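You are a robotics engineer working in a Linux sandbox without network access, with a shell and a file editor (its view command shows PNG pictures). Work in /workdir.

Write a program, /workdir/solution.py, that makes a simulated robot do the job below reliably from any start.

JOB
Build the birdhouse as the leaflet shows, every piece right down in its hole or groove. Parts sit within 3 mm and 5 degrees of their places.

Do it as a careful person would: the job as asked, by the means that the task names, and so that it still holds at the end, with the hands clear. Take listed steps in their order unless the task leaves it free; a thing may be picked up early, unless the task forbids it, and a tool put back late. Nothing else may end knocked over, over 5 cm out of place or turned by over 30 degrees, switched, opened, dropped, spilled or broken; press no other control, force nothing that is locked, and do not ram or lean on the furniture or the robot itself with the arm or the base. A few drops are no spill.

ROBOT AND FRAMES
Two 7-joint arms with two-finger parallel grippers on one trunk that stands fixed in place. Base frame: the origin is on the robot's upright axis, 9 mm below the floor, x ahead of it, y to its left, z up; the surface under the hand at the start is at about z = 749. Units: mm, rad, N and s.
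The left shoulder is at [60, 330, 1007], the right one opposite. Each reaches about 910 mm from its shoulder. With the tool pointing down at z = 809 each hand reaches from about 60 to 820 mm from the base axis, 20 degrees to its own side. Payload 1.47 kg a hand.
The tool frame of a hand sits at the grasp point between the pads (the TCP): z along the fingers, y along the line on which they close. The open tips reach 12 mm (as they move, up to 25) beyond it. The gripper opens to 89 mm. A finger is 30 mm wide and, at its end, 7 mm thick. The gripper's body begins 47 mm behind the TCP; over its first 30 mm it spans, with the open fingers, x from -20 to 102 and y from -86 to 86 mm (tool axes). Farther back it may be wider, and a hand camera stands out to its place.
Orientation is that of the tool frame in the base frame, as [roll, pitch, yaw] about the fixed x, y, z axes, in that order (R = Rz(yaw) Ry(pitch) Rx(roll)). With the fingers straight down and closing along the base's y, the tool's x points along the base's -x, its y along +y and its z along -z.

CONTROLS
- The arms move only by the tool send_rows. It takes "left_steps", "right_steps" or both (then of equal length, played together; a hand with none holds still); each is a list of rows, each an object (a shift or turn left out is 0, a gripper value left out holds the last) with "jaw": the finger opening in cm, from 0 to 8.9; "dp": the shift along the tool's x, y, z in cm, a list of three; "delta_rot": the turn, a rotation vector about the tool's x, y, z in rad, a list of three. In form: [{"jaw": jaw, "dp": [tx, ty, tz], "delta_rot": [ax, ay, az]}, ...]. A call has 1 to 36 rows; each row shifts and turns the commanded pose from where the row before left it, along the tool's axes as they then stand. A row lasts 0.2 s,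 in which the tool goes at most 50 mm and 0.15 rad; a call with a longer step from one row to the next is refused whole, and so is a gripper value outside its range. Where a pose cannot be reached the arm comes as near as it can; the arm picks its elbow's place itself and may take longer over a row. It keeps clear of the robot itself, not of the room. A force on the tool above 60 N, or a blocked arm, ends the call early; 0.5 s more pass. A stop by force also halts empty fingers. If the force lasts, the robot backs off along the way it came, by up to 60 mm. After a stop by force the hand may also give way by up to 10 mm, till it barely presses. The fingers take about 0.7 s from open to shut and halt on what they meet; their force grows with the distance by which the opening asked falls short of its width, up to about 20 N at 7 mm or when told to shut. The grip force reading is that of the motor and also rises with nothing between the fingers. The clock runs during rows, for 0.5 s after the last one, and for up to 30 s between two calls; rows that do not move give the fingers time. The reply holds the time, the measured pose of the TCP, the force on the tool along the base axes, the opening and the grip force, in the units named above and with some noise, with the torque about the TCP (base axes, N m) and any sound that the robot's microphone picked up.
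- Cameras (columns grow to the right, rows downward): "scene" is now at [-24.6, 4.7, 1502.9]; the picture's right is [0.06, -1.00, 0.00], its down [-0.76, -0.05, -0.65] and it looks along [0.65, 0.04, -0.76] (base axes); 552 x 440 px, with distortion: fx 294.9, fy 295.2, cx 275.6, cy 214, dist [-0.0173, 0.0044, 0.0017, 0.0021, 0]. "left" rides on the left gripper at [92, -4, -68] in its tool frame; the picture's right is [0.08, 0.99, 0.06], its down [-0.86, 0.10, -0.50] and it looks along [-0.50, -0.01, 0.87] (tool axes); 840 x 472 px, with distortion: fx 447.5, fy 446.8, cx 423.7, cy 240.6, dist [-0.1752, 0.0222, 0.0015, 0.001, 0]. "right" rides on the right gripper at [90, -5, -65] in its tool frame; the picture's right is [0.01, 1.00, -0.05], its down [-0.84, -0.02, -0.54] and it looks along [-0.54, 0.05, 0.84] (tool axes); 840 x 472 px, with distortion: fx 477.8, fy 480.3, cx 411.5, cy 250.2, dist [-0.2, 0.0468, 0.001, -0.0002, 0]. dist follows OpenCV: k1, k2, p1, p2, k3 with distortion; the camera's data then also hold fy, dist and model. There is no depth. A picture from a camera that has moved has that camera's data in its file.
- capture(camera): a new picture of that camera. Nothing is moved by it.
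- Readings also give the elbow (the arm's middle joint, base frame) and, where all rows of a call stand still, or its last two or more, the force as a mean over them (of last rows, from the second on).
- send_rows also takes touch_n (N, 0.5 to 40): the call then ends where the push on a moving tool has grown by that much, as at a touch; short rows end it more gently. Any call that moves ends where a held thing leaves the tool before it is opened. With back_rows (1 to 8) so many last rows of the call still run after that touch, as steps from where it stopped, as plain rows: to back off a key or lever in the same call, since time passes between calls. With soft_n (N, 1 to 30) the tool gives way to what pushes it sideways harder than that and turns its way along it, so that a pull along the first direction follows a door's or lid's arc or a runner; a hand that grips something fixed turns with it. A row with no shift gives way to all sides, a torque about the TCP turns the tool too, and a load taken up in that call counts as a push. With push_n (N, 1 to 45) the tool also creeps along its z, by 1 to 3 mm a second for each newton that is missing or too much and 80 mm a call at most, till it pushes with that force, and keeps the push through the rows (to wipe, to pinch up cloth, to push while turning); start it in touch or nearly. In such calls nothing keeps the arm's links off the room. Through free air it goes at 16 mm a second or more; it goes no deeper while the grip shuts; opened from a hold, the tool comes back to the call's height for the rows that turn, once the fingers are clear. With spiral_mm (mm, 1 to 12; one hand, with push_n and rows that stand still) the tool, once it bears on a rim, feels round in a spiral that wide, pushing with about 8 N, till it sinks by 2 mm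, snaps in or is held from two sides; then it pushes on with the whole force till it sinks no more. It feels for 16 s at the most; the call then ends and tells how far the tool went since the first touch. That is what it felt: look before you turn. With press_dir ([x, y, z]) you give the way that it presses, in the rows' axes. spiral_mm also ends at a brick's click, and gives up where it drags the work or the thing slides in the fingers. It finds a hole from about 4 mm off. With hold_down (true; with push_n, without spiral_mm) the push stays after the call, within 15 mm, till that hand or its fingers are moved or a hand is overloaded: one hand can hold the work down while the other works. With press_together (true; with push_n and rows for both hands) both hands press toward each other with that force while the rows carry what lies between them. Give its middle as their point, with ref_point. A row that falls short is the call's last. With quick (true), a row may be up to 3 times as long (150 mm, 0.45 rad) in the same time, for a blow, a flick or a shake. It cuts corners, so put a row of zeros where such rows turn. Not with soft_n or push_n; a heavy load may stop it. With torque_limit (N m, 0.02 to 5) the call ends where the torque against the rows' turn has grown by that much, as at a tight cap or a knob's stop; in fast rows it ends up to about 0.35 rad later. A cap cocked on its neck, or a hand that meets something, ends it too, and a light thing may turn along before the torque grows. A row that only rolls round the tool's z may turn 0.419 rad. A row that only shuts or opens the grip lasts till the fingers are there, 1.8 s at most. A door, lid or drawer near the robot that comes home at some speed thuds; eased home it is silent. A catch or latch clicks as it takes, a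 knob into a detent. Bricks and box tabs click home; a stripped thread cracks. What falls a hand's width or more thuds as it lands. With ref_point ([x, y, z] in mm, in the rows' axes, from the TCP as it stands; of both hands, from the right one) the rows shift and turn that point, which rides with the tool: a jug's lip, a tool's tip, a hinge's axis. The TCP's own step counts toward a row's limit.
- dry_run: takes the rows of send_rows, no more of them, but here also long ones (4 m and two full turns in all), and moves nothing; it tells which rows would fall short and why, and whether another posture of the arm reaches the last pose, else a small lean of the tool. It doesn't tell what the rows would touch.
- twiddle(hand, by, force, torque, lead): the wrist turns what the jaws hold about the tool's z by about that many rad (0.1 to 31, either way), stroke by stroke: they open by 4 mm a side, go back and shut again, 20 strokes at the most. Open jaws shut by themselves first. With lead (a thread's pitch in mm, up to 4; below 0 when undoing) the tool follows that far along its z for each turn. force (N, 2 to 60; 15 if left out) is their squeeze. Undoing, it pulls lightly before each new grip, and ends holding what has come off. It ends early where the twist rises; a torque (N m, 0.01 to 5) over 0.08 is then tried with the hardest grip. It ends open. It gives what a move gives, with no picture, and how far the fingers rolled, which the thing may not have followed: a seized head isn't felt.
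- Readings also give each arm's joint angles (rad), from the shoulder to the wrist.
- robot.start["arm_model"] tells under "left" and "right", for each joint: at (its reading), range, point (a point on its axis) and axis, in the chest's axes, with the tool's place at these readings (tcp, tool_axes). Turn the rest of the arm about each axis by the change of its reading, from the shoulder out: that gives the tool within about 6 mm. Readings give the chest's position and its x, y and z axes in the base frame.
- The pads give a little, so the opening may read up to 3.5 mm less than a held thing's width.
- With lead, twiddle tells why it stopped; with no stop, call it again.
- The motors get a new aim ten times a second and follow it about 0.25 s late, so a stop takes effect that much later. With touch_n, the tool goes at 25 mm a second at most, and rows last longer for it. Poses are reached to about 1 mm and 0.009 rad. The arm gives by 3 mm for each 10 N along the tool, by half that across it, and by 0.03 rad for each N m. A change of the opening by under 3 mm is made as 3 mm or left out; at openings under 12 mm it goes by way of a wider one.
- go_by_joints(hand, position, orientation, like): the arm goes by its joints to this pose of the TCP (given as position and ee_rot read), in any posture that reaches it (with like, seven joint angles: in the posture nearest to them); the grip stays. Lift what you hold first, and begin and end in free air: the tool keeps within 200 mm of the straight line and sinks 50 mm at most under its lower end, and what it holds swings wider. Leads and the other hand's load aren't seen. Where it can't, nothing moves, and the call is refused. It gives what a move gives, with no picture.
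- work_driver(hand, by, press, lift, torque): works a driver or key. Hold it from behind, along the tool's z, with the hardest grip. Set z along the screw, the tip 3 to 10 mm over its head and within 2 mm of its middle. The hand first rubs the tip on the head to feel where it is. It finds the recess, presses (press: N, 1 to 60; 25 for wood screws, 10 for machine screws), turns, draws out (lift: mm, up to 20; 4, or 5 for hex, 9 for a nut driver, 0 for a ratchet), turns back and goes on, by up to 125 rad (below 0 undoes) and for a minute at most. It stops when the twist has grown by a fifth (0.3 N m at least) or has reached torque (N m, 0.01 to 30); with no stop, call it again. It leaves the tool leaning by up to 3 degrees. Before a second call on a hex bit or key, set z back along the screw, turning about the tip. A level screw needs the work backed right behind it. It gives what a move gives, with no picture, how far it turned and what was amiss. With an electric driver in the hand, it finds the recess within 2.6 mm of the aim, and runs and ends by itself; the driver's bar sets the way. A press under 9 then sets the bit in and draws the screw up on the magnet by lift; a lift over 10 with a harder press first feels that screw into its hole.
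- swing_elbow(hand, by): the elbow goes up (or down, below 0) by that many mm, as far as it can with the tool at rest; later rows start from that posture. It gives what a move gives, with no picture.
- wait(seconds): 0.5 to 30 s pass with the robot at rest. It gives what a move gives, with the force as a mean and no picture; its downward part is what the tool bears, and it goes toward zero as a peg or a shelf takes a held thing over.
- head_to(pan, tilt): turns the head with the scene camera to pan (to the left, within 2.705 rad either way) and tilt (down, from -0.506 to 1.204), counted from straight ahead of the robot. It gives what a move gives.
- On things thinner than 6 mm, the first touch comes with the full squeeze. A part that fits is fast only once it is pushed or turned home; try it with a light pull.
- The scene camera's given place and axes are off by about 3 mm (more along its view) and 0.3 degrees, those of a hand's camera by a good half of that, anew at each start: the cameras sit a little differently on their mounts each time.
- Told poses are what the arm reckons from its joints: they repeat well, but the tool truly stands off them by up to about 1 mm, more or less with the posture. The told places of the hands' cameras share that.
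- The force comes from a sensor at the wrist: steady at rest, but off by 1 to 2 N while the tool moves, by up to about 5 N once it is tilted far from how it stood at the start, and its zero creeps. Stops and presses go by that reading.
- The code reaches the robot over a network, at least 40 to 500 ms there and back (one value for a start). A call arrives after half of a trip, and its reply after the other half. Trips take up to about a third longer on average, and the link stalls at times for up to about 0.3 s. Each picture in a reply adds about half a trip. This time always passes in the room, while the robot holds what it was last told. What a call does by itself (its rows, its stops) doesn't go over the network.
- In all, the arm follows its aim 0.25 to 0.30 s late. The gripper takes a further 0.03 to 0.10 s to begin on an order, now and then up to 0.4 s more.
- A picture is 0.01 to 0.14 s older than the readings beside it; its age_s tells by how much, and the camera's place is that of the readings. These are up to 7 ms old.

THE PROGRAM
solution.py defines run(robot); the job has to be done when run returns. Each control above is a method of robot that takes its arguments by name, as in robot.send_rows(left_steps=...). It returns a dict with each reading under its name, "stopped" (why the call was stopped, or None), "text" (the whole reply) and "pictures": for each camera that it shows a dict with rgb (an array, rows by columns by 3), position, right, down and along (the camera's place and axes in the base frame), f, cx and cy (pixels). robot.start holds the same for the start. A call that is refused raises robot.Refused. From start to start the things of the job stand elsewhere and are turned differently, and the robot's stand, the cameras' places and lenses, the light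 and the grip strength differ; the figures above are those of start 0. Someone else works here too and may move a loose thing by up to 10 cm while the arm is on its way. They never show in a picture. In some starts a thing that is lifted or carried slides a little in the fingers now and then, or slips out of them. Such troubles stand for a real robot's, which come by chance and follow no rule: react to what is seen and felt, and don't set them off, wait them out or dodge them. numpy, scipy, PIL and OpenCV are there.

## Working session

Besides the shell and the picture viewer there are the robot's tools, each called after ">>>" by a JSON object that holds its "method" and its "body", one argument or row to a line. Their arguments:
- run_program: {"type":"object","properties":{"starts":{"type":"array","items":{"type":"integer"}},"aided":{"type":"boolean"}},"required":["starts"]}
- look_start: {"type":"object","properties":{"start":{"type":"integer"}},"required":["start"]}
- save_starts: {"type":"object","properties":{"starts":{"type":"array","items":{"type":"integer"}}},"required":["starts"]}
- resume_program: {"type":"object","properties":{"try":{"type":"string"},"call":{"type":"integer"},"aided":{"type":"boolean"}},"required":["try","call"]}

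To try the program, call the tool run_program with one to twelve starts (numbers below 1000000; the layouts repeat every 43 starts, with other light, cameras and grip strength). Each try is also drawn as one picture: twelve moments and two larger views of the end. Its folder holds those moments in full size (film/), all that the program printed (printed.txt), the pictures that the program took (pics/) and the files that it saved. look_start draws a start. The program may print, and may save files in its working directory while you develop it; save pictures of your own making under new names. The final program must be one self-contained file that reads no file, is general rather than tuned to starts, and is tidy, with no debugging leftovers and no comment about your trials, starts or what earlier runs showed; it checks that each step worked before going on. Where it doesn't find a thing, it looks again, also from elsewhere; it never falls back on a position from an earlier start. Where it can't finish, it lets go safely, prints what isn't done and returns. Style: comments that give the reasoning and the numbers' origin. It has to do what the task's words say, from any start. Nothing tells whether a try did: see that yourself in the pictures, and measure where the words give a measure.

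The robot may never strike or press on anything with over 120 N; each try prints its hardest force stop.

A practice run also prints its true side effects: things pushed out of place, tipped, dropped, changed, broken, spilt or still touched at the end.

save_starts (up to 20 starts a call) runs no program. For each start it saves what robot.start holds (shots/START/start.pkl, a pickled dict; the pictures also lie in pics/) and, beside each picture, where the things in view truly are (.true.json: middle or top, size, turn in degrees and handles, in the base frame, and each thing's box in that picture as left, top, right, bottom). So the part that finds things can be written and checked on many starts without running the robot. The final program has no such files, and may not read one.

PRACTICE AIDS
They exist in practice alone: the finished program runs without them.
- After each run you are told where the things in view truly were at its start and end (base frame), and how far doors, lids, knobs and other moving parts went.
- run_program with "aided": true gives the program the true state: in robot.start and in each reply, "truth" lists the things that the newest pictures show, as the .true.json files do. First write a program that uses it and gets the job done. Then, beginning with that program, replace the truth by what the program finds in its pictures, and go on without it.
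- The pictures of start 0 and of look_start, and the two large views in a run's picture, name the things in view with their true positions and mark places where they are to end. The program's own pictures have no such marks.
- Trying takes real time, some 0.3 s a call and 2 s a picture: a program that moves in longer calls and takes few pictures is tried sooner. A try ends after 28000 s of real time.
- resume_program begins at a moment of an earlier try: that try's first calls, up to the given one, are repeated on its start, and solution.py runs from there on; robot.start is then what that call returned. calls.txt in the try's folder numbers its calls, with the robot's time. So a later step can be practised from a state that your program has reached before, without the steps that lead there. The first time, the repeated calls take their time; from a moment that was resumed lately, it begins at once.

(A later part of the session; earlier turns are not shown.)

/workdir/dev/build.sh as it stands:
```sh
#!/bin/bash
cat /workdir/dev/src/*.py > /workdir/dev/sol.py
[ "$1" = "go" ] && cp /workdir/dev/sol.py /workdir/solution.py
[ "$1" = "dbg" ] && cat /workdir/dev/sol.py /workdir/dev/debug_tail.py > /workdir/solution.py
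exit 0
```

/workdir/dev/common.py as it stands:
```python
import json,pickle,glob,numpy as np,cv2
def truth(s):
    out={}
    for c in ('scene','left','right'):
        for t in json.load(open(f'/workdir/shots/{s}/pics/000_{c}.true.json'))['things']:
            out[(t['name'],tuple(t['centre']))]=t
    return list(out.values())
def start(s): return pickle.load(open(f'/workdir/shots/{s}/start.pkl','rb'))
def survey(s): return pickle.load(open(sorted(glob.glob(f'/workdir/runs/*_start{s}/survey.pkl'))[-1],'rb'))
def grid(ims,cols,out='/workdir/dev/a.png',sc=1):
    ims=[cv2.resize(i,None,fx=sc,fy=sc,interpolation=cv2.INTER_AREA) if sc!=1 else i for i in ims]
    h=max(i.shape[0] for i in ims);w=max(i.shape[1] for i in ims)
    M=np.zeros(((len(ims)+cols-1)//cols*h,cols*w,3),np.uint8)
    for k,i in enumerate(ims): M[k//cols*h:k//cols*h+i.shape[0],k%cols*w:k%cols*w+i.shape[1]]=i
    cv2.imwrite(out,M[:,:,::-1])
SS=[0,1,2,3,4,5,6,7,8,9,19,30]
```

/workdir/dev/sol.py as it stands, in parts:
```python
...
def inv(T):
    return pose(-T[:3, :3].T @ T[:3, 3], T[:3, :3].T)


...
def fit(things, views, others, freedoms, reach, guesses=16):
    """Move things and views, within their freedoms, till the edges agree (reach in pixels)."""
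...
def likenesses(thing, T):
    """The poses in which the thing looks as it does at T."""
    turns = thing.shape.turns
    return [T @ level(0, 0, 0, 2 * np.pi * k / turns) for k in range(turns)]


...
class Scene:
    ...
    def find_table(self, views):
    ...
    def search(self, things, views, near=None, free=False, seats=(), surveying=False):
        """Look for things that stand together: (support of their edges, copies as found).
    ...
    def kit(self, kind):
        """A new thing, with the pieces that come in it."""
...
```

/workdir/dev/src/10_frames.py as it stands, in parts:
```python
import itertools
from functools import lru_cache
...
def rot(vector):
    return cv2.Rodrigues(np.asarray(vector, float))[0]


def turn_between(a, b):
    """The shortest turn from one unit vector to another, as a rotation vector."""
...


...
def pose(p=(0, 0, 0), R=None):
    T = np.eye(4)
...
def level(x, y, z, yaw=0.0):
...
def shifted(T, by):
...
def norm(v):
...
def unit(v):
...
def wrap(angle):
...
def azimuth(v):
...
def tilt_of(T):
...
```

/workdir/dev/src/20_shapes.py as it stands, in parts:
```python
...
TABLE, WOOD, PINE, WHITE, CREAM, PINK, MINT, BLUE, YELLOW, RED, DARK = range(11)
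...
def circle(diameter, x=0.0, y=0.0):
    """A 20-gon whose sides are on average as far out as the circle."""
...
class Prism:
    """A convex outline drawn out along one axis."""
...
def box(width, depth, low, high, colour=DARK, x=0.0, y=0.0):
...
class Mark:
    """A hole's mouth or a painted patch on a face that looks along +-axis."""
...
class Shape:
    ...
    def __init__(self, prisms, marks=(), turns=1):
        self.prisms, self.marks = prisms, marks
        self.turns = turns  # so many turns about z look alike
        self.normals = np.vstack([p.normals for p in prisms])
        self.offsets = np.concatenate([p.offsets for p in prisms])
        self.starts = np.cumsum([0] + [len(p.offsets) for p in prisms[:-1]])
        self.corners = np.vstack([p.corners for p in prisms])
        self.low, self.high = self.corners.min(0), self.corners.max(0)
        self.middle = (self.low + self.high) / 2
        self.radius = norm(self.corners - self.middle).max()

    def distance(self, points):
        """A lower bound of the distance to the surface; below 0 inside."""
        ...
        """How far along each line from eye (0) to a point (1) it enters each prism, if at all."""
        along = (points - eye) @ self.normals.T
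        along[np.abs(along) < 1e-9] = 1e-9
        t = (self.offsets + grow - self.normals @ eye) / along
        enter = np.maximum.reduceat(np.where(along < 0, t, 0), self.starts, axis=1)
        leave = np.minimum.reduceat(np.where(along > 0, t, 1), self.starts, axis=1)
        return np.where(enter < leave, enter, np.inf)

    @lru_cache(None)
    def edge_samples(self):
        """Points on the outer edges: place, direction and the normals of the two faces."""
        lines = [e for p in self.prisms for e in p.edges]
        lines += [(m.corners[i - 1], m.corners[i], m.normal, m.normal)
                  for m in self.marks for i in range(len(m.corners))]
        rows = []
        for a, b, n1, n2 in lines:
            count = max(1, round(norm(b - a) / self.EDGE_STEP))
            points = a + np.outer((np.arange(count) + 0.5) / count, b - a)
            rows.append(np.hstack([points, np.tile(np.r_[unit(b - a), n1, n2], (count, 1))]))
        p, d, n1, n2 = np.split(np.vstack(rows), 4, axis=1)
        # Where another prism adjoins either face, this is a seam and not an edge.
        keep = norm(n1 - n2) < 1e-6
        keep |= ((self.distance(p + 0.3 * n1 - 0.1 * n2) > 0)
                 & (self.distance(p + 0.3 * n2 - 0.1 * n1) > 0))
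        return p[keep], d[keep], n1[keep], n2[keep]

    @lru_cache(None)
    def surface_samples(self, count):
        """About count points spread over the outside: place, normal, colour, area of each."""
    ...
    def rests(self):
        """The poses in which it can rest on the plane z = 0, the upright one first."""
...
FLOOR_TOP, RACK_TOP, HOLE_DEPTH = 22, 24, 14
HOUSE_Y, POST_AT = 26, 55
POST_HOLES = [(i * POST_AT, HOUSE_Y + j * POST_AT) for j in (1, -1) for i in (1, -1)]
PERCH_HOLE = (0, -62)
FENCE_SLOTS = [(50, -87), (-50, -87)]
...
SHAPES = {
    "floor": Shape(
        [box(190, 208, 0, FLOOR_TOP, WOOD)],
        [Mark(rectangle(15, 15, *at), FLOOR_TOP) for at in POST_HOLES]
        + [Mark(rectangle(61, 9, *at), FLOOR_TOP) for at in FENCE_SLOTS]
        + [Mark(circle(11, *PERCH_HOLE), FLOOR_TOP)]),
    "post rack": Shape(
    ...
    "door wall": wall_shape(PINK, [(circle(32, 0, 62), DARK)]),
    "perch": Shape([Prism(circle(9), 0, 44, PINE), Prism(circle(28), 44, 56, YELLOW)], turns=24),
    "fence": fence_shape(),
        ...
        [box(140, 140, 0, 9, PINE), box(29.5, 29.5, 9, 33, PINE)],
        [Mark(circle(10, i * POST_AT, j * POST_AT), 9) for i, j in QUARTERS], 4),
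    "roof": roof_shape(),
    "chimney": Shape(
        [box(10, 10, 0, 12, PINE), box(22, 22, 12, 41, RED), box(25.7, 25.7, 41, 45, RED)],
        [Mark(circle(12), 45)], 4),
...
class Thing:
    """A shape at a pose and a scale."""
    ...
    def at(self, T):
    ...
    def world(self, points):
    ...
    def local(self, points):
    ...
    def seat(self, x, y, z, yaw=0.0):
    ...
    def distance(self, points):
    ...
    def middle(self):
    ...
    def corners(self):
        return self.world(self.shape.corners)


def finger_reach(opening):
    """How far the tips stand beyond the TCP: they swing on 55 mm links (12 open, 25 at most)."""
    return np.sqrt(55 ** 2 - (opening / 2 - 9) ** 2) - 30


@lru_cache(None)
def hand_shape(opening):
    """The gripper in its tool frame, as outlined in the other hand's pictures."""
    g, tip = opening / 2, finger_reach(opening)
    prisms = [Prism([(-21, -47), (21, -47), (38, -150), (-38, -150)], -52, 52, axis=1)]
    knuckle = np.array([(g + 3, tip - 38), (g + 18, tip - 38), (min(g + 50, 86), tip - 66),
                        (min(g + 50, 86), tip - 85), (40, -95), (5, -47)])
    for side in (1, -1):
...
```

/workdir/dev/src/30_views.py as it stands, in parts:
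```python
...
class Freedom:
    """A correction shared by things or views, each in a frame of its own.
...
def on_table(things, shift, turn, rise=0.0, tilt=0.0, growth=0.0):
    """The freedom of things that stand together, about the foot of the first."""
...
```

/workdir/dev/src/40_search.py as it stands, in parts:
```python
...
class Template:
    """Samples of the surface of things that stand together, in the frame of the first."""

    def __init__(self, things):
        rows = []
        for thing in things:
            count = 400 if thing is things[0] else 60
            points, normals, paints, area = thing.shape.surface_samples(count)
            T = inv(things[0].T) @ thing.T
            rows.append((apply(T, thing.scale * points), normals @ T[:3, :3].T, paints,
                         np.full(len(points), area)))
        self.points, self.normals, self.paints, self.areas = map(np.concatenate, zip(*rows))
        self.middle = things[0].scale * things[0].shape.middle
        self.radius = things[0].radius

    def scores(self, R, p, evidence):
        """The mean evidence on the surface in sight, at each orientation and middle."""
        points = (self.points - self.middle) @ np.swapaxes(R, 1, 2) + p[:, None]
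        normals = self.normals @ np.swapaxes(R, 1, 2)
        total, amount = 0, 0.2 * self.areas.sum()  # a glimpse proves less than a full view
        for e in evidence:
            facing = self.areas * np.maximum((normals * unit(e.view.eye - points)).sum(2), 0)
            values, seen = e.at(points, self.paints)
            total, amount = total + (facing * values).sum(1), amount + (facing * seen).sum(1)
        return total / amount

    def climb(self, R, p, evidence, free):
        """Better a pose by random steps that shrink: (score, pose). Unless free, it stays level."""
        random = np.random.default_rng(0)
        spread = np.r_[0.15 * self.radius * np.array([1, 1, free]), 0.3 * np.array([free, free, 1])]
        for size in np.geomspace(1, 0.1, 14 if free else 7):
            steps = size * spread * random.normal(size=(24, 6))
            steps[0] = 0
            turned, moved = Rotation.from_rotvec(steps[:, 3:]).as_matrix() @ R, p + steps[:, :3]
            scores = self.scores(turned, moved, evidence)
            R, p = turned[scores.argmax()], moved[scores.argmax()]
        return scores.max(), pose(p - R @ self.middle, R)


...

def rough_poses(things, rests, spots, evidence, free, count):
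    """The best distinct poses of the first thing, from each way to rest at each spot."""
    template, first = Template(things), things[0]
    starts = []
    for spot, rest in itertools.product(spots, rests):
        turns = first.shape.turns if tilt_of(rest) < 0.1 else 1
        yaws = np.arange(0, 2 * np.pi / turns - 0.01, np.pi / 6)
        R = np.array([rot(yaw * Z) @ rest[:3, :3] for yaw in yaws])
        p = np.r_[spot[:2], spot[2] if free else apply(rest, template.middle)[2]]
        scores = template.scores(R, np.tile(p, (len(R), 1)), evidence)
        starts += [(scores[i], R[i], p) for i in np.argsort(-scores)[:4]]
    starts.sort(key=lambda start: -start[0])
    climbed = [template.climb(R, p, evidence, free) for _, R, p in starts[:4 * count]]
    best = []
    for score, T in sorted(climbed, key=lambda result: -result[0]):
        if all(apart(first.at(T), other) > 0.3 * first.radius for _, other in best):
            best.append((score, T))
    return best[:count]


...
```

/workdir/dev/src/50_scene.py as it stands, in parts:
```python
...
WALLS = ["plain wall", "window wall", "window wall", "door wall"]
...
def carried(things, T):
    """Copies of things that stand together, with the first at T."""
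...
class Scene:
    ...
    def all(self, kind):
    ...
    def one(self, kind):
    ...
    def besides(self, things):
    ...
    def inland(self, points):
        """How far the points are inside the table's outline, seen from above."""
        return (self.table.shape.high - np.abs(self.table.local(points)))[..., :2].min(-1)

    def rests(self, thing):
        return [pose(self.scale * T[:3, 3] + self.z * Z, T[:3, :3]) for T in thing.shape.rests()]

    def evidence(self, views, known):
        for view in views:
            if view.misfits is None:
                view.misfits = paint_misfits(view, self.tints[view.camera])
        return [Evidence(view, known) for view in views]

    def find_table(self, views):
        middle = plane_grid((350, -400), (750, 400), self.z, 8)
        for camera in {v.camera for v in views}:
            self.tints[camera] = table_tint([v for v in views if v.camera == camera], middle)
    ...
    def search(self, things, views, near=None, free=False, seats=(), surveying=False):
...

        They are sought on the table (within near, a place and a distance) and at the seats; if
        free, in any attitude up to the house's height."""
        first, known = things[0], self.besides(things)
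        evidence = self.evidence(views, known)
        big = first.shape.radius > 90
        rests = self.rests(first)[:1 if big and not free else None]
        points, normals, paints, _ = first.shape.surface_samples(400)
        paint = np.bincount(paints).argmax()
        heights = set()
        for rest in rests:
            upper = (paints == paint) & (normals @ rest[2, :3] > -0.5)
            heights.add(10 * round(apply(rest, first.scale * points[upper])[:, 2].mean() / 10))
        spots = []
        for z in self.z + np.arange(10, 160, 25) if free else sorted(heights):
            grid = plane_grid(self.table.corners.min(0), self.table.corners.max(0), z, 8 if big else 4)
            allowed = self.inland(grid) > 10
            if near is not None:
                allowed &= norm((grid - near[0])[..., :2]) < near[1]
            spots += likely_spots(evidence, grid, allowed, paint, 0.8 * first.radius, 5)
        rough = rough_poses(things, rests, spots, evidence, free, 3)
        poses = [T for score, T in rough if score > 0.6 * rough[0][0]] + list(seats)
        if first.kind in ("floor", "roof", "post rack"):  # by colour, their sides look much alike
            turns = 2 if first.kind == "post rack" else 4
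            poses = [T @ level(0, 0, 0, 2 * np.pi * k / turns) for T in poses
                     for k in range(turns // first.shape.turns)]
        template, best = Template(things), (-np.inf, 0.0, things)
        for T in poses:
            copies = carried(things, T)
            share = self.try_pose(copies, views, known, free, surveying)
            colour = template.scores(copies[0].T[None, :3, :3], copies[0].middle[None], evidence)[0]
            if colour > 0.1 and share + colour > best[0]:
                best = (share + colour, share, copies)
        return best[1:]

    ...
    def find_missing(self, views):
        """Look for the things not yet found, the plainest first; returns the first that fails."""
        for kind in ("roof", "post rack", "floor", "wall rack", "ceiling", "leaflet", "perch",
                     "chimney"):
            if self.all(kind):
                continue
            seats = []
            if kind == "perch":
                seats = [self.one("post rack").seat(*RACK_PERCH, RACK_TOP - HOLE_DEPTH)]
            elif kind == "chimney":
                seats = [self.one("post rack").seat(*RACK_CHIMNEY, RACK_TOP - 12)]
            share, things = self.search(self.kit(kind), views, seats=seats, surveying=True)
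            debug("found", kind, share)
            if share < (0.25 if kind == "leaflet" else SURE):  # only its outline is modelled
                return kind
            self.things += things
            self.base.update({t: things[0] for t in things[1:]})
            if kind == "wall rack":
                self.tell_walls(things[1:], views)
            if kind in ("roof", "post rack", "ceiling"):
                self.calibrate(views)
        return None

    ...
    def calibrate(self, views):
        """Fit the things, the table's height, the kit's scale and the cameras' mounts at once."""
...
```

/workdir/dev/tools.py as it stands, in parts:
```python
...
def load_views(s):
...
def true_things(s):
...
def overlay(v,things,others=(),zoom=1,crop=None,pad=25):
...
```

```bash
cd /workdir/dev && cat > t8.py <<'EOF'
from tools import *
for s in SS:
    t=[t for d in survey(s) for t in d['truth'] if 'leaflet' in t['name']][0];print(s,t['size'],t['centre'],t['yaw'],end=' | ')
    L=[x for x in pickle.load(open(f'scene{s}.pkl','rb'))[4] if x[0]=='leaflet']
    print(*[(x[1][:3,3].round(),round(np.degrees(azimuth(x[1][:3,0]))),round(x[2]*420)) for x in L])
ims=[]
for s,kind in ((1,'leaflet'),(2,'roof')):
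    V=load_views(s);V=[V[i] for i in (0,1,2,3,4,9,10,11,12)]
    S=Scene();S.find_table(V)
    if kind=='leaflet':
        S.z,S.scale,_,_,L=pickle.load(open(f'scene{s}.pkl','rb'));S.things=[Thing(*x) for x in L]
    sh,th=S.search(S.kit(kind),V,surveying=True);print(sh,th[0].T[:3,3],th[0].scale)
    ims+=[overlay(V[i],th,zoom=450,crop=th) for i in ((0,3,7) if s==1 else (0,1,4))]
grid(ims,3)
EOF
python t8.py
```

```text
0 [419.0, 192.0, 265.0] [907.0, -48.0, 882.0] -85.0 | (array([910., -45., 751.]), -85, 420)
1 [397.0, 182.0, 251.0] [829.0, -92.0, 874.0] -92.0 | 
2 [409.0, 188.0, 258.0] [839.0, 119.0, 868.0] -86.0 | 
3 [439.0, 201.0, 277.0] [930.0, -252.0, 882.0] -105.0 | (array([ 932., -249.,  744.]), -105, 440)
4 [410.0, 188.0, 259.0] [951.0, -173.0, 863.0] -98.0 | (array([ 964., -173.,  733.]), -96, 413)
5 [445.0, 204.0, 281.0] [911.0, 113.0, 889.0] -87.0 | (array([911., 108., 747.]), -87, 434)
6 [396.0, 182.0, 250.0] [902.0, 28.0, 868.0] -106.0 | (array([646., 738., 746.]), 172, 474)
7 [414.0, 190.0, 262.0] [805.0, -36.0, 873.0] -87.0 | (array([880., -27., 743.]), 93, 429)
8 [424.0, 195.0, 268.0] [893.0, 159.0, 865.0] -85.0 | (array([893., 159., 732.]), -84, 423)
9 [440.0, 202.0, 278.0] [917.0, -14.0, 883.0] -89.0 | (array([918., -12., 747.]), -89, 439)
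19 [416.0, 191.0, 263.0] [838.0, 84.0, 865.0] -76.0 | (array([923., 110., 732.]), -75, 439)
30 [410.0, 188.0, 259.0] [870.0, 166.0, 876.0] -71.0 | (array([894., 164., 747.]), -65, 420)
0.21059551047550845 [878.18 -99.31 748.34] 1.0351917727542577
0.26695922242789105 [820.37 197.58 745.45] 0.9657077083878807
```

View /workdir/dev/a.png

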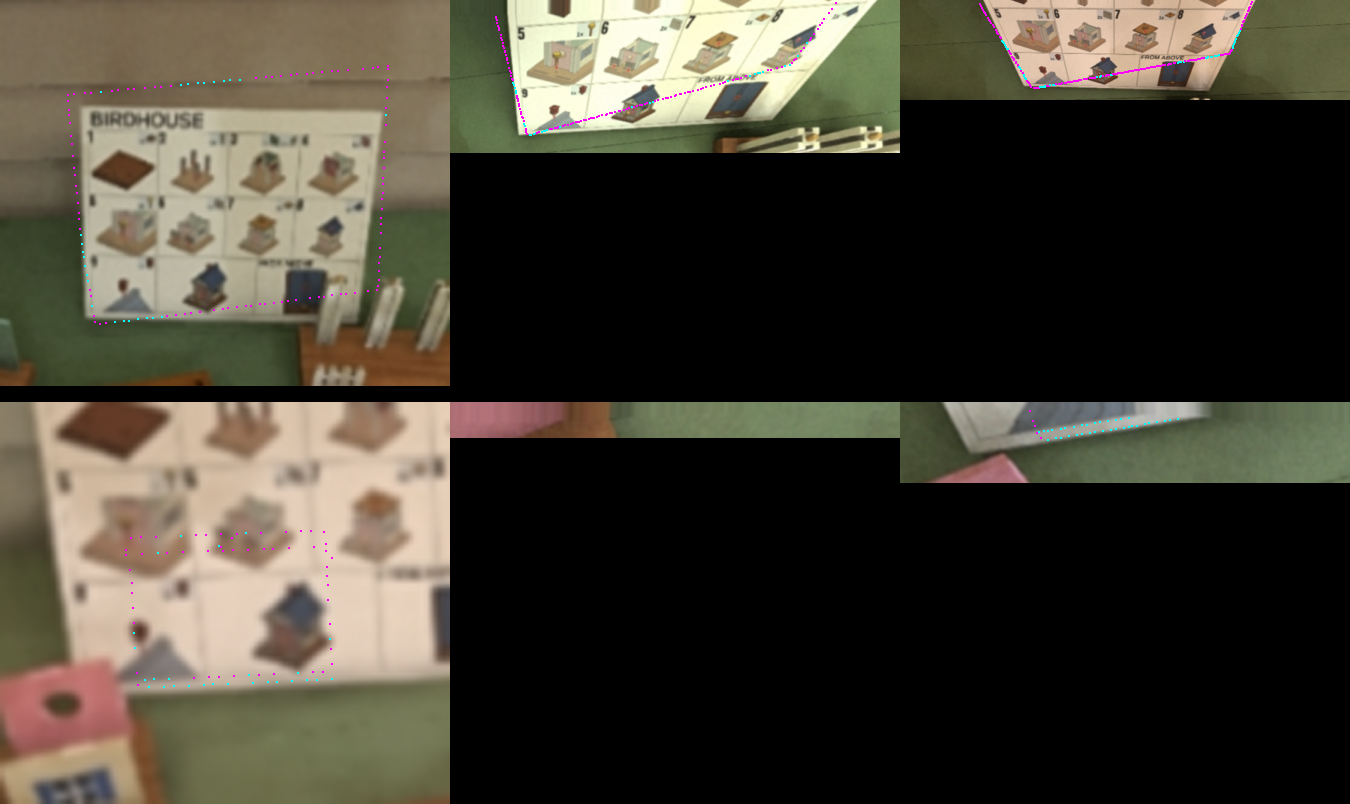

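```bash
cd /workdir/dev && python - <<'EOF'
p='src/40_search.py';s=open(p).read()
s=s.replace('''    """Samples of the surface of things that stand together, in the frame of the first."""

    def __init__(self, things):
        rows = []
''','''    """Samples of the surface of things that stand together, in the frame of the first.

    With a halo, samples of the table round its foot count against a pose where they are covered."""

    def __init__(self, things, halo):
        rows, first = [], things[0]
        if halo:
            points, normals, _, _ = Shape([box(*2.15 * first.shape.high[:2], 0, 1000)]).surface_samples(80)
            area = 100 * first.shape.surface_samples(400)[3] / len(points)
            rows.append((first.scale * points * (1, 1, 0), unit(normals + 0.3 * Z),
                         np.full(len(points), first.shape.paint), np.full(len(points), -area)))
''')
s=s.replace("count = 400 if thing is things[0] else 60","count = 400 if thing is first else 60").replace("T = inv(things[0].T) @ thing.T","T = inv(first.T) @ thing.T")
s=s.replace('''        self.middle = things[0].scale * things[0].shape.middle
        self.radius = things[0].radius
''','''        self.middle, self.radius = first.scale * first.shape.middle, first.radius
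''')
s=s.replace("amount + (facing * seen).sum(1)","amount + np.abs(facing * seen).sum(1)")
s=s.replace("14 if free else 7","16 if free else 9")
s=s.replace('''def rough_poses(things, rests, spots, evidence, free, count):
    """The best distinct poses of the first thing, from each way to rest at each spot."""
    template, first = Template(things), things[0]
''','''def rough_poses(first, template, rests, spots, evidence, free, count):
    """The best distinct poses of a thing, from each way to rest at each spot."""
''')
open(p,'w').write(s)
p='src/20_shapes.py';s=open(p).read()
s=s.replace("        self.turns = turns  #","        self.paint = prisms[0].colour\n        self.turns = turns  #")
s=s.replace("[Prism(circle(9), 0, 44, PINE), Prism(circle(28), 44, 56, YELLOW)]","[Prism(circle(28), 44, 56, YELLOW), Prism(circle(9), 0, 44, PINE)]")
s=s.replace("[box(10, 10, 0, 12, PINE), box(22, 22, 12, 41, RED), box(25.7, 25.7, 41, 45, RED)]","[box(22, 22, 12, 41, RED), box(25.7, 25.7, 41, 45, RED), box(10, 10, 0, 12, PINE)]")
open(p,'w').write(s)
p='src/50_scene.py';s=open(p).read()
s=s.replace("        paint = np.bincount(paints).argmax()\n","        paint = first.shape.paint\n")
s=s.replace("        rough = rough_poses(things, rests,","        template = Template(things, big and not free)\n        rough = rough_poses(first, template, rests,")
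s=s.replace("template, best = Template(things), (-np.inf, 0.0, things)","best = (-np.inf, 0.0, things)")
s=s.replace("allowed = self.inland(grid) > 10","allowed = self.inland(grid) > 0.35 * first.radius")
open(p,'w').write(s)
p='t7.py';s=open(p).read()
s=s.replace("e>2.5","e>5.5")
open(p,'w').write(s)
EOF
./build.sh; (python t7.py 0 1 2 3 4 5 > o0.txt 2>&1 & python t7.py 6 7 8 9 19 30 > o1.txt 2>&1; wait; cat o0.txt o1.txt)
```

```text
0 31s None z 751.6/749 s 0.952/0.956 roof 0.70, post rack 0.69, floor 0.81, wall rack 0.75, ceiling 0.75, leaflet 0.69, perch 0.64, chimney 0.61 []
1 31s None z 748.6/749 s 1.047/1.049 roof 0.65, post rack 0.69, floor 0.83, wall rack 0.76, ceiling 0.74, leaflet 0.67, perch 0.65, chimney 0.63 []
2 33s None z 740.3/739 s 0.940/0.941 roof 0.66, post rack 0.65, floor 0.78, wall rack 0.70, ceiling 0.71, leaflet 0.78, perch 0.60, chimney 0.62 []
3 33s None z 742.7/744 s 1.026/1.028 roof 0.62, post rack 0.71, floor 0.81, wall rack 0.78, ceiling 0.76, leaflet 0.81, perch 0.68, chimney 0.58 []
4 32s None z 734.3/734 s 0.978/0.980 roof 0.65, post rack 0.68, floor 0.82, wall rack 0.69, ceiling 0.73, leaflet 0.83, perch 0.59, chimney 0.62 []
5 31s None z 746.4/749 s 0.937/0.937 roof 0.60, post rack 0.70, floor 0.80, wall rack 0.63, ceiling 0.70, leaflet 0.69, perch 0.61, chimney 0.56 []
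6 32s None z 745.6/743 s 1.067/1.071 roof 0.69, post rack 0.68, floor 0.78, wall rack 0.74, ceiling 0.74, leaflet 0.85, perch 0.62, chimney 0.59 []
7 30s None z 743.0/743 s 1.042/1.043 roof 0.65, post rack 0.71, floor 0.79, wall rack 0.75, ceiling 0.68, leaflet 0.78, perch 0.62, chimney 0.62 []
8 33s None z 731.5/731 s 1.019/1.020 roof 0.69, post rack 0.68, floor 0.82, wall rack 0.77, ceiling 0.77, leaflet 0.79, perch 0.68, chimney 0.63 []
9 32s None z 746.3/744 s 1.035/1.038 roof 0.61, post rack 0.65, floor 0.73, wall rack 0.66, ceiling 0.72, leaflet 0.85, perch 0.61, chimney 0.52 []
19 33s None z 731.6/733 s 1.043/1.043 roof 0.64, post rack 0.68, floor 0.77, wall rack 0.72, ceiling 0.72, leaflet 0.74, perch 0.60, chimney 0.54 []
30 32s None z 746.1/747 s 1.075/1.073 roof 0.58, post rack 0.57, floor 0.73, wall rack 0.64, ceiling 0.63, leaflet 0.79, perch 0.59, chimney 0.48 []
```

```bash
cd /workdir/dev && sed -i 's/if share < (0.25 if kind == "leaflet" else SURE):  # only its outline is modelled/if share < SURE:/' src/50_scene.py && ./build.sh && cat > t9.py <<'EOF'
from tools import *
import collections
R=collections.defaultdict(list)
for s in SS:
    V=load_views(s);S=Scene();S.z,S.scale,_,_,L=pickle.load(open(f'scene{s}.pkl','rb'));S.things=[Thing(*x) for x in L]
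    for t in S.things:
        if t.kind in('post','fence'): S.base[t]=S.one('post rack')
        if t.kind in WALLS: S.base[t]=S.one('wall rack')
    for i in range(3): S.calibrate(V)
    TT=true_things(s);E=np.array([min(((th.middle-q.centre) for q in TT if q.kind==th.kind),key=norm) for th in S.things if th.kind!='leaflet' and tilt_of(th.T)<.2])
    print(s,'err',E.mean(0),E.std(0),'z %.1f/%.0f s %.4f/%.4f'%(S.z,TT[0].T[2,3],S.scale,TT[0].scale))
    pickle.dump(([v.T for v in V],[(t.kind,t.T,t.scale) for t in S.things]),open(f'fit{s}.pkl','wb'))
    V=V[1:]
    for kind in('floor','ceiling','roof','post rack'):
        th=S.one(kind)
        for i,m in enumerate(th.shape.marks):
            c=m.corners.mean(0);q=Thing('m',th.seat(*c),th.scale,Shape([box(.1,.1,-5,-4.9)],[Mark((m.corners-c)[:,:2],0)]))
            fit([q],V,S.besides([th]),[on_table([q],2,0,growth=.1)],5);R[kind,'mark',i].append([*th.local(q.T[:3,3])[:2],*(np.ptp(m.corners,axis=0)[:2]*q.scale/th.scale)])
        for i,p in enumerate(th.shape.prisms):
          if kind!='roof':
            q=Thing('m',th.T,th.scale,Shape([p]));fit([q],V,S.besides([th]),[Freedom([q],th.seat(0,0,p.corners[:,2].max()),(1,1,1,0,0,0,.02))],5);R[kind,'prism',i].append([*th.local(q.world((0,0,p.corners[:,2].max()))),*(np.ptp(p.corners,axis=0)[:2]*q.scale/th.scale)])
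    for i,t in enumerate(S.things):
        if t in S.base:
            b=S.base[t];fit([t],V,S.things,[on_table([t],2,.03,2)],5);R[b.kind,i].append(b.local(t.T[:3,3]))
for k,v in R.items(): print(k,np.median(v,0),np.std(v,0))
EOF
python t9.py
```

```text
0 err [-0.02  0.58 -0.14] [0.37 0.65 0.41] z 748.6/749 s 0.9520/0.9562
1 err [0.09 0.48 0.48] [0.39 0.38 0.53] z 748.4/749 s 1.0475/1.0490
2 err [ 1.52 -0.37  0.73] [0.43 0.54 0.45] z 738.9/739 s 0.9417/0.9405
3 err [ 0.67 -0.16 -0.56] [0.31 0.35 0.61] z 742.3/744 s 1.0267/1.0282
4 err [ 0.32 -0.14 -0.21] [0.33 0.42 0.59] z 732.8/734 s 0.9781/0.9803
5 err [ 0.57  0.35 -0.5 ] [0.54 0.3  0.28] z 748.3/749 s 0.9370/0.9366
6 err [0.47 0.1  0.47] [0.37 0.36 0.49] z 742.8/743 s 1.0679/1.0712
7 err [-0.06 -0.09 -0.2 ] [0.3  0.56 0.78] z 741.3/743 s 1.0428/1.0428
8 err [ 0.34 -0.45  1.12] [0.48 0.52 0.63] z 732.0/731 s 1.0181/1.0196
9 err [-0.52 -0.59 -1.01] [0.54 0.5  0.59] z 743.5/744 s 1.0359/1.0376
19 err [ 0.26 -0.41  0.56] [0.4  0.37 0.52] z 733.6/733 s 1.0433/1.0428
30 err [0.58 0.09 1.87] [0.28 0.52 1.15] z 747.6/747 s 1.0746/1.0728
('floor', 'mark', 0) [55.01 81.12 14.95 14.95] [0.04 0.07 0.12 0.12]
('floor', 'mark', 1) [-55.14  81.15  14.89  14.89] [0.05 0.06 0.1  0.1 ]
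('floor', 'mark', 2) [ 55.03 -29.01  14.94  14.94] [0.05 0.06 0.1  0.1 ]
('floor', 'mark', 3) [-55.1  -29.    14.87  14.87] [0.04 0.04 0.14 0.14]
('floor', 'mark', 4) [ 49.99 -87.12  60.93   8.99] [0.1  0.05 0.26 0.04]
('floor', 'mark', 5) [-50.15 -87.13  60.9    8.98] [0.09 0.04 0.24 0.04]
('floor', 'mark', 6) [ -0.01 -62.08  10.68  10.68] [0.07 0.04 0.19 0.19]
('floor', 'prism', 0) [  0.01   0.08  22.04 189.94 207.93] [0.02 0.03 0.2  0.06 0.06]
('ceiling', 'mark', 0) [55.1  55.1   9.18  9.18] [0.09 0.17 0.17 0.17]
('ceiling', 'mark', 1) [ 55.11 -55.1    8.96   8.96] [0.12 0.15 0.29 0.29]
('ceiling', 'mark', 2) [-55.13  55.04   9.08   9.08] [0.12 0.13 0.32 0.32]
('ceiling', 'mark', 3) [-55.04 -55.15   9.     9.  ] [0.11 0.1  0.26 0.26]
('ceiling', 'prism', 0) [  0.12   0.11   9.34 139.8  139.8 ] [0.18 0.13 0.4  0.13 0.13]
('ceiling', 'prism', 1) [-0.07  0.11 32.59 29.15 29.15] [0.23 0.16 0.76 0.28 0.28]
('roof', 'mark', 0) [-0.09  0.24 10.74 10.74] [0.11 0.38 0.14 0.14]
('post rack', 'mark', 0) [-23.92 -39.95  10.07  10.07] [0.13 0.13 0.26 0.26]
('post rack', 'mark', 1) [ 26.13 -39.94  10.28  10.28] [0.11 0.14 0.18 0.18]
('post rack', 'prism', 0) [  0.23   0.08  23.67 260.34 136.18] [0.21 0.27 0.34 0.12 0.06]
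('post rack', 2) [-98.98  45.03  10.48] [0.13 0.06 0.55]
('post rack', 3) [-32.94  45.01  10.65] [0.12 0.06 0.34]
('post rack', 4) [33.07 45.02 10.6 ] [0.07 0.07 0.3 ]
('post rack', 5) [99.09 45.04 10.54] [0.09 0.1  0.35]
('post rack', 6) [-89.96 -40.13   9.21] [0.22 0.1  0.31]
('post rack', 7) [ 90.18 -40.03   9.29] [0.13 0.1  0.3 ]
('wall rack', 10) [-64.05 -45.06  10.  ] [0.21 0.1  0.29]
('wall rack', 11) [-64.07  45.06   9.98] [0.2  0.07 0.27]
('wall rack', 12) [ 64.06 -45.    10.  ] [0.28 0.14 0.23]
('wall rack', 13) [64.1  45.07 10.09] [0.2  0.05 0.17]
```

```bash
cd /workdir/dev && python - <<'EOF'
p='src/20_shapes.py';s=open(p).read()
s=s.replace("[Mark(circle(10, i * POST_AT, j * POST_AT), 9) for","[Mark(circle(9, i * POST_AT, j * POST_AT), 9) for")
s=s.replace("Mark(circle(11, *PERCH_HOLE)","Mark(circle(10.7, *PERCH_HOLE)")
s=s.replace('''        return self.world(self.shape.corners)

''','''        return self.world(self.shape.corners)

    def gap(self, other, enough):
        """The distance to another thing, up to enough. The nearest points lie on an edge."""
        least = enough
        if (other.distance(self.middle[None])[0] < self.radius + enough
                and self.distance(other.middle[None])[0] < other.radius + enough):
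            for a, b in ((self, other), (other, self)):
                points = b.local(a.world(a.shape.edge_samples()[0][::3]))
                outside = np.maximum(b.shape.low - points, points - b.shape.high).max(1)
                near = points[b.scale * outside < least]
                least = b.scale * b.shape.distance(near).min(initial=least / b.scale)
        return least

''')
s+='''
@lru_cache(None)
def bulk_shape(opening):
    """The gripper with its camera, the plug on its back and the wrist, for keeping clear."""
    return Shape(hand_shape(opening).prisms + [
        box(100, 60, -150, -52, x=70), box(30, 50, -150, -80, x=-43), box(90, 90, -300, -150)])


FOREARM = Shape([box(100, 120, -50, 390)])  # from the wrist's centre along z to the elbow


'''
open(p,'w').write(s)
p='src/50_scene.py';s=open(p).read()
s=s.replace('''        return (self.table.shape.high - np.abs(self.table.local(points)))[..., :2].min(-1)
''','''        return (self.table.shape.high - np.abs(self.table.local(points)))[..., :2].min(-1)

    def overhang(self, thing):
        """How far a thing juts out over the table's far or side edges, where walls may stand."""
        normals, offsets = self.table.shape.normals[:4], self.table.shape.offsets[:4]
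        away = normals @ self.table.local(np.zeros(3)) < offsets
        return (self.table.local(thing.corners) @ normals.T - offsets)[:, away].max()

    def clearance(self, bodies, things, enough):
        least = min(enough, *(body.corners[:, 2].min() - self.z for body in bodies))
        for body, thing in itertools.product(bodies, things):
            least = body.gap(thing, least)
        return least
''')
open(p,'w').write(s)
EOF
cat > src/60_plans.py <<'EOF'
# ----------------------------------------------------------------------------------------------
# Planning: what the arms reach, how to hold each piece, and the way there
# ----------------------------------------------------------------------------------------------

SIDE = {"left": 1, "right": -1}
OTHER = {"left": "right", "right": "left"}
# From the arm's model: the lengths from shoulder to elbow and on to the wrist's centre, which
# lies 247 mm behind the TCP and 76 mm off the tool's axis.
UPPER_ARM, LOWER_ARM, WRIST_BACK, WRIST_OFF = 297.7, 351.1, 247, 76
MOST_TWIST = 2.5  # beyond this roll of the hand, the arm takes up contorted postures
CRUISE = 165  # over the table: above anything that can be moved about (posts in their rack: 145)


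def shoulder(hand):
    return np.array([60, 330 * SIDE[hand], 1007])


def wrist(hand, T):
    flange = T[:3, 3] - WRIST_BACK * T[:3, 2]
    to = shoulder(hand) - flange
    return flange + WRIST_OFF * unit(to - (to @ T[:3, 2]) * T[:3, 2])


def spare_reach(hand, T):
    return UPPER_ARM + LOWER_ARM - norm(wrist(hand, T) - shoulder(hand))


def within_reach(hand, T):
    """The pose, drawn level toward the shoulder as far as it must be."""
    for _ in range(4):
        inward = unit((shoulder(hand) - T[:3, 3]) * (1, 1, 0))
        T = shifted(T, max(0, 3 - spare_reach(hand, T)) * inward)
    return T


def attitude(tilt, heading):
    """A tool that points down, its camera on the side of the heading, and is then tilted."""
    return rot(tilt) @ rot(heading * Z) @ np.diag([1.0, -1, -1])


def split_attitude(hand, T):
    """Tilt, heading and twist. The twist is 0 with the camera turned away from the shoulder, and
    the heading is counted so that the camera never swings through the shoulder's side."""
    tilt = turn_between(-Z, T[:3, 2])
    outward = azimuth(T[:3, 3] - WRIST_BACK * T[:3, 2] - shoulder(hand))
    twist = wrap(azimuth(rot(-tilt) @ T[:3, 0]) - outward)
    return tilt, outward + twist, twist


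def strain(hand, T):
    """How awkward a pose is for the arm: near 0 if easy, infinite if out of its reach."""
    spare, twist = spare_reach(hand, T), abs(split_attitude(hand, T)[2])
    if not 2 < spare < 500 or twist > MOST_TWIST:
        return np.inf
    return 2 * np.exp(-spare / 15) + np.exp((spare - 480) / 30) + 0.6 * (twist / MOST_TWIST) ** 4


def arm_bodies(hand, T, opening):
    """The hand and the forearm, with the elbow taken to stand upward."""
    centre = wrist(hand, T)
    back = shoulder(hand) - centre
    cosine = min(1, (LOWER_ARM ** 2 + back @ back - UPPER_ARM ** 2) / (2 * LOWER_ARM * norm(back)))
    along = rot(np.arccos(cosine) * unit(np.cross(back, Z))) @ unit(back)
    across = unit(np.cross(Z, back))
    return [Thing("hand", T, shape=bulk_shape(round(opening))),
            Thing("arm", pose(centre, np.c_[np.cross(across, along), across, along]), 1, FOREARM)]


def cheapest(options, surcharge):
    """Yield options, given as (cost, option), by cost plus surcharge, which is slow to find."""
    heap = [(cost, i, False, option) for i, (cost, option) in enumerate(options) if cost < np.inf]
    heapq.heapify(heap)
    while heap:
        cost, i, final, option = heapq.heappop(heap)
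        if cost == np.inf:
            return
        if final:
            yield cost, option
        else:
            heapq.heappush(heap, (cost + surcharge(option), i, True, option))


# How each piece can be held: the bearing of the line on which the fingers close, the width there,
# and choices of (a point of the piece, how far the fingertips reach past it, a cost).
WALL_HOLDS = [(90, 6, [((x, 0, 80), 20, abs(x) / 20) for x in (0, 12, -12, 22, -22)])]
HOLDS = {
    "post": [(0, 24, [((0, 0, 88), 20, 0), ((0, 0, 72), 18, 0.5), ((0, 0, 100), 14, 1)])],
    "plain wall": WALL_HOLDS, "window wall": WALL_HOLDS, "door wall": WALL_HOLDS,
    "perch": [(0, 28, [((0, 0, 50), 17, 0), ((0, 0, 50), 10, 0.4), ((0, 0, 50), 2, 1.5)])],
    "fence": [(90, 8, [((x, 0, 38), 14, abs(x) / 40) for x in (0, 16, -16)]),
              (0, 60, [((0, y, 38), 16, 0.6 + abs(y) / 15) for y in (0, 6, -6)])],
    "ceiling": [(0, 30, [((0, 0, 23), 10, 0), ((0, 0, 23), 6, 1)])],
    "roof": [(0, 22, [((0, y, 78), past, abs(y) / 15 + (10 - past) / 4)
                      for y in (0, 20, -20) for past in (10, 6)])],
    "chimney": [(0, 26, [((0, 0, 43), 17, 0), ((0, 0, 43), 8, 0.7), ((0, 0, 43), -1, 1.5)])],
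}
LEANS = (0, 0.15, -0.15, 0.3, -0.3, 0.5, -0.5, 0.78, -0.78, 1.1, -1.1)  # about the closing line
# How far each piece goes down from where it first meets the house.
SINKS = {"post": 13, "plain wall": 100, "window wall": 100, "door wall": 100, "perch": 14,
         "fence": 14, "ceiling": 8, "roof": 24, "chimney": 12}
HOVER = 16  # a piece is brought so far above that, which clears the posts' 8 mm pegs
OPEN_TO_TAKE, OPEN_TO_LEAVE = 14, 7  # the jaws' opening beyond the piece's width

Plan = namedtuple("Plan", "hand piece grip width goal")  # grip: the tool in the piece's frame


def grips(piece):
    """Each way to hold the piece: (cost, the tool's pose in the piece's frame, width)."""
    turns = min(piece.shape.turns, 12)
    first = azimuth(piece.T[2, :2]) + np.pi / 2 if turns == 12 else 0  # if round, a level line
    for bearing, width, choices in HOLDS[piece.kind]:
        width = width * piece.scale
        for (point, past, cost), lean, k in itertools.product(choices, LEANS, range(turns)):
            R = attitude(0 * Z, np.radians(bearing + 90)) @ rot(lean * Y)
            grip = pose(piece.scale * np.array(point) + (past - finger_reach(width)) * R[:, 2], R)
            yield cost + 1.5 * abs(lean), level(0, 0, 0, first + 2 * np.pi * k / turns) @ grip, width


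def crowding(scene, bodies, things, least, enough):
    """A cost for coming near things or the room's walls; infinite nearer than least."""
    room = scene.clearance(bodies, things, enough)
    if room < least:
        return np.inf
    return 3 * (least / room - least / enough) + max(0, scene.overhang(bodies[0])) / 10


def plans(scene, pieces, goals, sink):
    """The ways to bring one of the pieces to one of the goals, the best first."""
    options = []
    for piece, hand in itertools.product(pieces, SIDE):
        ends = [T for goal in goals for T in likenesses(piece, goal)]
        draw = 20 if piece in scene.base else 5  # it must go straight up till it is free
        for cost, grip, width in grips(piece):
            start = piece.T @ grip
            cost += strain(hand, shifted(start, draw * Z)) if start[2, 2] < -0.4 else np.inf
            if cost < np.inf:
                options += [(cost + strain(hand, shifted(end @ grip, (sink + HOVER) * Z)),
                             Plan(hand, piece, grip, width, end))
                            for end in ends if (end @ grip)[2, 2] < -0.4]

    def surcharge(plan):
        hand, piece, grip, width, goal = plan
        others = scene.besides([piece])
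        taking = arm_bodies(hand, piece.T @ grip, width + OPEN_TO_TAKE)
        leaving = arm_bodies(hand, goal @ grip, width + OPEN_TO_LEAVE)
        if leaving[0].gap(piece.at(goal), 2) < 1.5:
            return np.inf
        cost = crowding(scene, taking, others, 1.5, 25)
        return cost + crowding(scene, leaving, others, 2, 25) if cost < np.inf else cost

    return cheapest(options, surcharge)


def route(scene, hand, start, end, bodies_at, things):
    """Poses that lead up, across and down, as low and direct as leaves 30 mm of room."""
    (tilt0, heading0, _), (tilt1, heading1, _) = (split_attitude(hand, T) for T in (start, end))
    a, b = start[:3, 3], end[:3, 3]
    hang = max(T[2, 3] - body.corners[:, 2].min() for T in (start, end) for body in bodies_at(T))
    room_a, room_b = (scene.clearance(bodies_at(T), things, 30) for T in (start, end))
    count = int(max(norm((b - a)[:2]) / 40,
                    (abs(heading1 - heading0) + norm(tilt1 - tilt0)) / 0.135)) + 1
    best = (np.inf, None)
    for rise, bow in sorted(itertools.product((0, 30, 70, 120, 180), (0, 80, 180)), key=sum):
        z = max(a[2], b[2], scene.z + CRUISE + hang) + rise
        way = [shifted(start, h * Z) for h in np.arange(40, z - a[2], 40)]
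        for u in np.linspace(0, 1, count + 1):
            p = np.r_[(a + u * (b - a))[:2], z] - bow * np.sin(np.pi * u) * X
            way.append(pose(p, attitude(tilt0 + u * (tilt1 - tilt0),
                                        heading0 + u * (heading1 - heading0))))
        way += [shifted(end, h * Z) for h in np.arange(0, z - b[2], 40)[::-1]]
        way = [within_reach(hand, T) for T in way]
        lack = 0
        for T in way:  # near its ends the way can't have more room than they have
            wanted = min(30, 0.6 * room_a + 0.1 * norm((T[:3, 3] - a)[:2]),
                         0.6 * room_b + 0.1 * norm((T[:3, 3] - b)[:2]))
            lack = max(lack, wanted - scene.clearance(bodies_at(T), things, wanted))
            if lack >= best[0]:
                break
        else:
            best = (lack, way)
        if lack < 0.5:
            break
    return best


EOF
sed -i 's/^import itertools$/import heapq\nimport itertools\nfrom collections import namedtuple/' src/10_frames.py
cat > src/80_job.py <<'EOF'
POST_TOP = FLOOR_TOP + 100
# The leaflet's steps 2 to 9: the piece, and each place of its foot on the floor (x, y, z, turn).
STEPS = [
    ("post", [(*at, FLOOR_TOP - 13, 0) for at in POST_HOLES]),
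    ("plain wall", [(0, HOUSE_Y + POST_AT, FLOOR_TOP, 0)]),
    ("window wall", [(x, HOUSE_Y, FLOOR_TOP, np.pi / 2) for x in (POST_AT, -POST_AT)]),
    ("door wall", [(0, HOUSE_Y - POST_AT, FLOOR_TOP, 0)]),
    ("perch", [(*PERCH_HOLE, FLOOR_TOP - HOLE_DEPTH, 0)]),
    ("fence", [(*at, FLOOR_TOP - HOLE_DEPTH, 0) for at in FENCE_SLOTS]),
    ("ceiling", [(0, HOUSE_Y, POST_TOP, 0)]),
    ("roof", [(0, HOUSE_Y, POST_TOP + 9, 0)]),
    ("chimney", [(0, HOUSE_Y, POST_TOP + 9 + 88 - 12, 0)]),
]
EOF
cat >> tools.py <<'EOF'
def true_scene(s):
    S=Scene();TT=true_things(s);S.scale=TT[0].scale;S.z=min(t.T[2,3] for t in TT);S.table=Thing('table',level(700,0,0),1,Shape([box(800,1600,0,S.z)]))
    for kind in('floor','post rack','wall rack','roof','ceiling','perch','chimney'):
        c=[t for t in TT if t.kind==kind]
        if not c: continue
        g=carried(S.kit(kind),c[0].T)
        if c[0].lying:
            r=S.rests(g[0])[1];g[0].T=level(*c[0].centre[:2],0,azimuth(c[0].T[:3,0]))@r
        S.things+=g
        for t in g[1:]:
            S.base[t]=g[0]
            if kind=='wall rack':
                q=min(TT,key=lambda q:norm(q.middle-t.middle));t.kind=q.kind if q.kind in WALLS and norm(q.middle-t.middle)<8 else None
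        if kind=='wall rack':
            left=list(WALLS)
            for t in g[1:]:
                if t.kind: left.remove(t.kind)
            for t in g[1:]: t.kind=t.kind or left.pop();t.shape=SHAPES[t.kind]
    for t in truth(s):
        if 'leaflet' in t['name']: S.things.append(Thing('leaflet',level(*t['centre'][:2],S.z,np.radians(t['yaw'])),t['size'][0]/420));break
    return S
EOF
cat > t10.py <<'EOF'
from tools import *
import sys
for s in range(int(sys.argv[1]),43,2):
    S=true_scene(s);out=[];t=time.time()
    if not S.all('floor'): print(s,'no floor');continue
    F=S.one('floor');done=[]
    for kind,seats in STEPS:
        for seat in seats:
            P=[p for p in S.all(kind) if p not in done]
            if not P: out.append(kind[:4]+'?');S.things.append(Thing(kind,F.seat(*seat),S.scale));done.append(S.things[-1]);continue
            r=next(plans(S,P,[F.seat(*seat)],SINKS[kind]*S.scale),None)
            if r is None: out.append(kind.upper()+'!');p=P[0]
            else: p=r[1].piece;out.append('%s%s%.1f'%(kind[:2],r[1].hand[0].upper(),r[0]))
            p.T=F.seat(*seat);S.base[p]=F;done.append(p)
    print(s,'%.0fs'%(time.time()-t),'' if S.all('leaflet') else 'noleaf',' '.join(o for o in out if o[-1] in '?!' or float(o[3:])>1.2),flush=True)
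EOF
./build.sh; (python t10.py 0 > o0.txt 2>&1 & python t10.py 1 > o1.txt 2>&1; wait; cat o0.txt o1.txt | sort -n)
```

```text
0 3s noleaf plL2.9 feR3.6 feR3.4
1 8s noleaf feR2.5 feR2.5
2 9s noleaf feR3.5 feR3.3
3 5s noleaf feL3.5 feL3.7
4 6s noleaf poL1.8 feR6.0 FENCE!
5 4s noleaf feR4.2 feR3.4
6 13s noleaf FENCE! feL2.5
7 10s noleaf feR2.5 feL3.5
8 17s noleaf feL3.2 feL3.6 CHIMNEY!
9 16s noleaf plR1.5 wiL1.3 feR3.4 feR3.3
10 16s noleaf plai? wind? wind? door? feL2.9 feL3.1
11 3s noleaf plL2.0 doL1.7 feR3.2 feR3.1
12 7s noleaf post? post? post? post? fenc? fenc?
13 5s noleaf plai? wind? wind? door? feR2.3 feR2.4
14 6s noleaf post? post? post? post? fenc? fenc?
15 12s noleaf plai? wind? wind? door? feR3.4 feR3.2
16 10s noleaf plai? wind? wind? door? feR2.7 feR2.7
17 4s noleaf post? post? post? post? PERCH! fenc? fenc?
18 12s noleaf plai? wind? wind? door? feR3.0 feR3.5
19 7s noleaf feL3.0 feR3.1 CHIMNEY!
20 10s noleaf plai? wind? wind? door? feR2.3 feR2.3
21 4s noleaf plai? wind? wind? door? peR1.4 feR3.3 feR3.6
22 11s noleaf post? post? post? post? fenc? fenc?
23 2s noleaf post? post? post? post? fenc? fenc?
24 6s noleaf post? post? post? post? wiL2.3 fenc? fenc? chR1.6
25 13s noleaf post? post? post? post? fenc? fenc?
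26 6s noleaf plai? wind? wind? door? feL3.2 feL4.1
27 3s noleaf plai? wind? wind? door? feR4.0 feR3.8
28 6s noleaf post? post? post? post? plR2.6 fenc? fenc?
29 9s noleaf plai? wind? wind? door? feR3.9 feR3.8
30 9s noleaf WINDOW WALL! DOOR WALL! feL2.4 feL2.4 CHIMNEY!
31 7s noleaf plai? wind? wind? door? feL2.8 feR3.7 chL1.3
32 6s noleaf plai? wind? wind? door? feR4.0 feR2.8
33 5s noleaf plai? wind? wind? door? feR3.0 feR2.8 CHIMNEY!
34 8s noleaf post? post? post? post? WINDOW WALL! WINDOW WALL! fenc? fenc?
35 4s noleaf post? post? post? post? plL1.9 fenc? fenc?
36 15s noleaf plai? wind? wind? door? feR3.7 feR3.5
37 9s noleaf plai? wind? wind? door? feL3.3 feL2.7
38 10s noleaf plai? wind? wind? door? feR3.4 feL6.2
39 7s noleaf post? post? post? post? fenc? fenc?
40 3s noleaf post? post? post? post? doR1.7 fenc? fenc?
41 1s noleaf post? post? post? post? peR1.8 fenc? fenc?
42 1s noleaf post? post? post? post? fenc? fenc?
```

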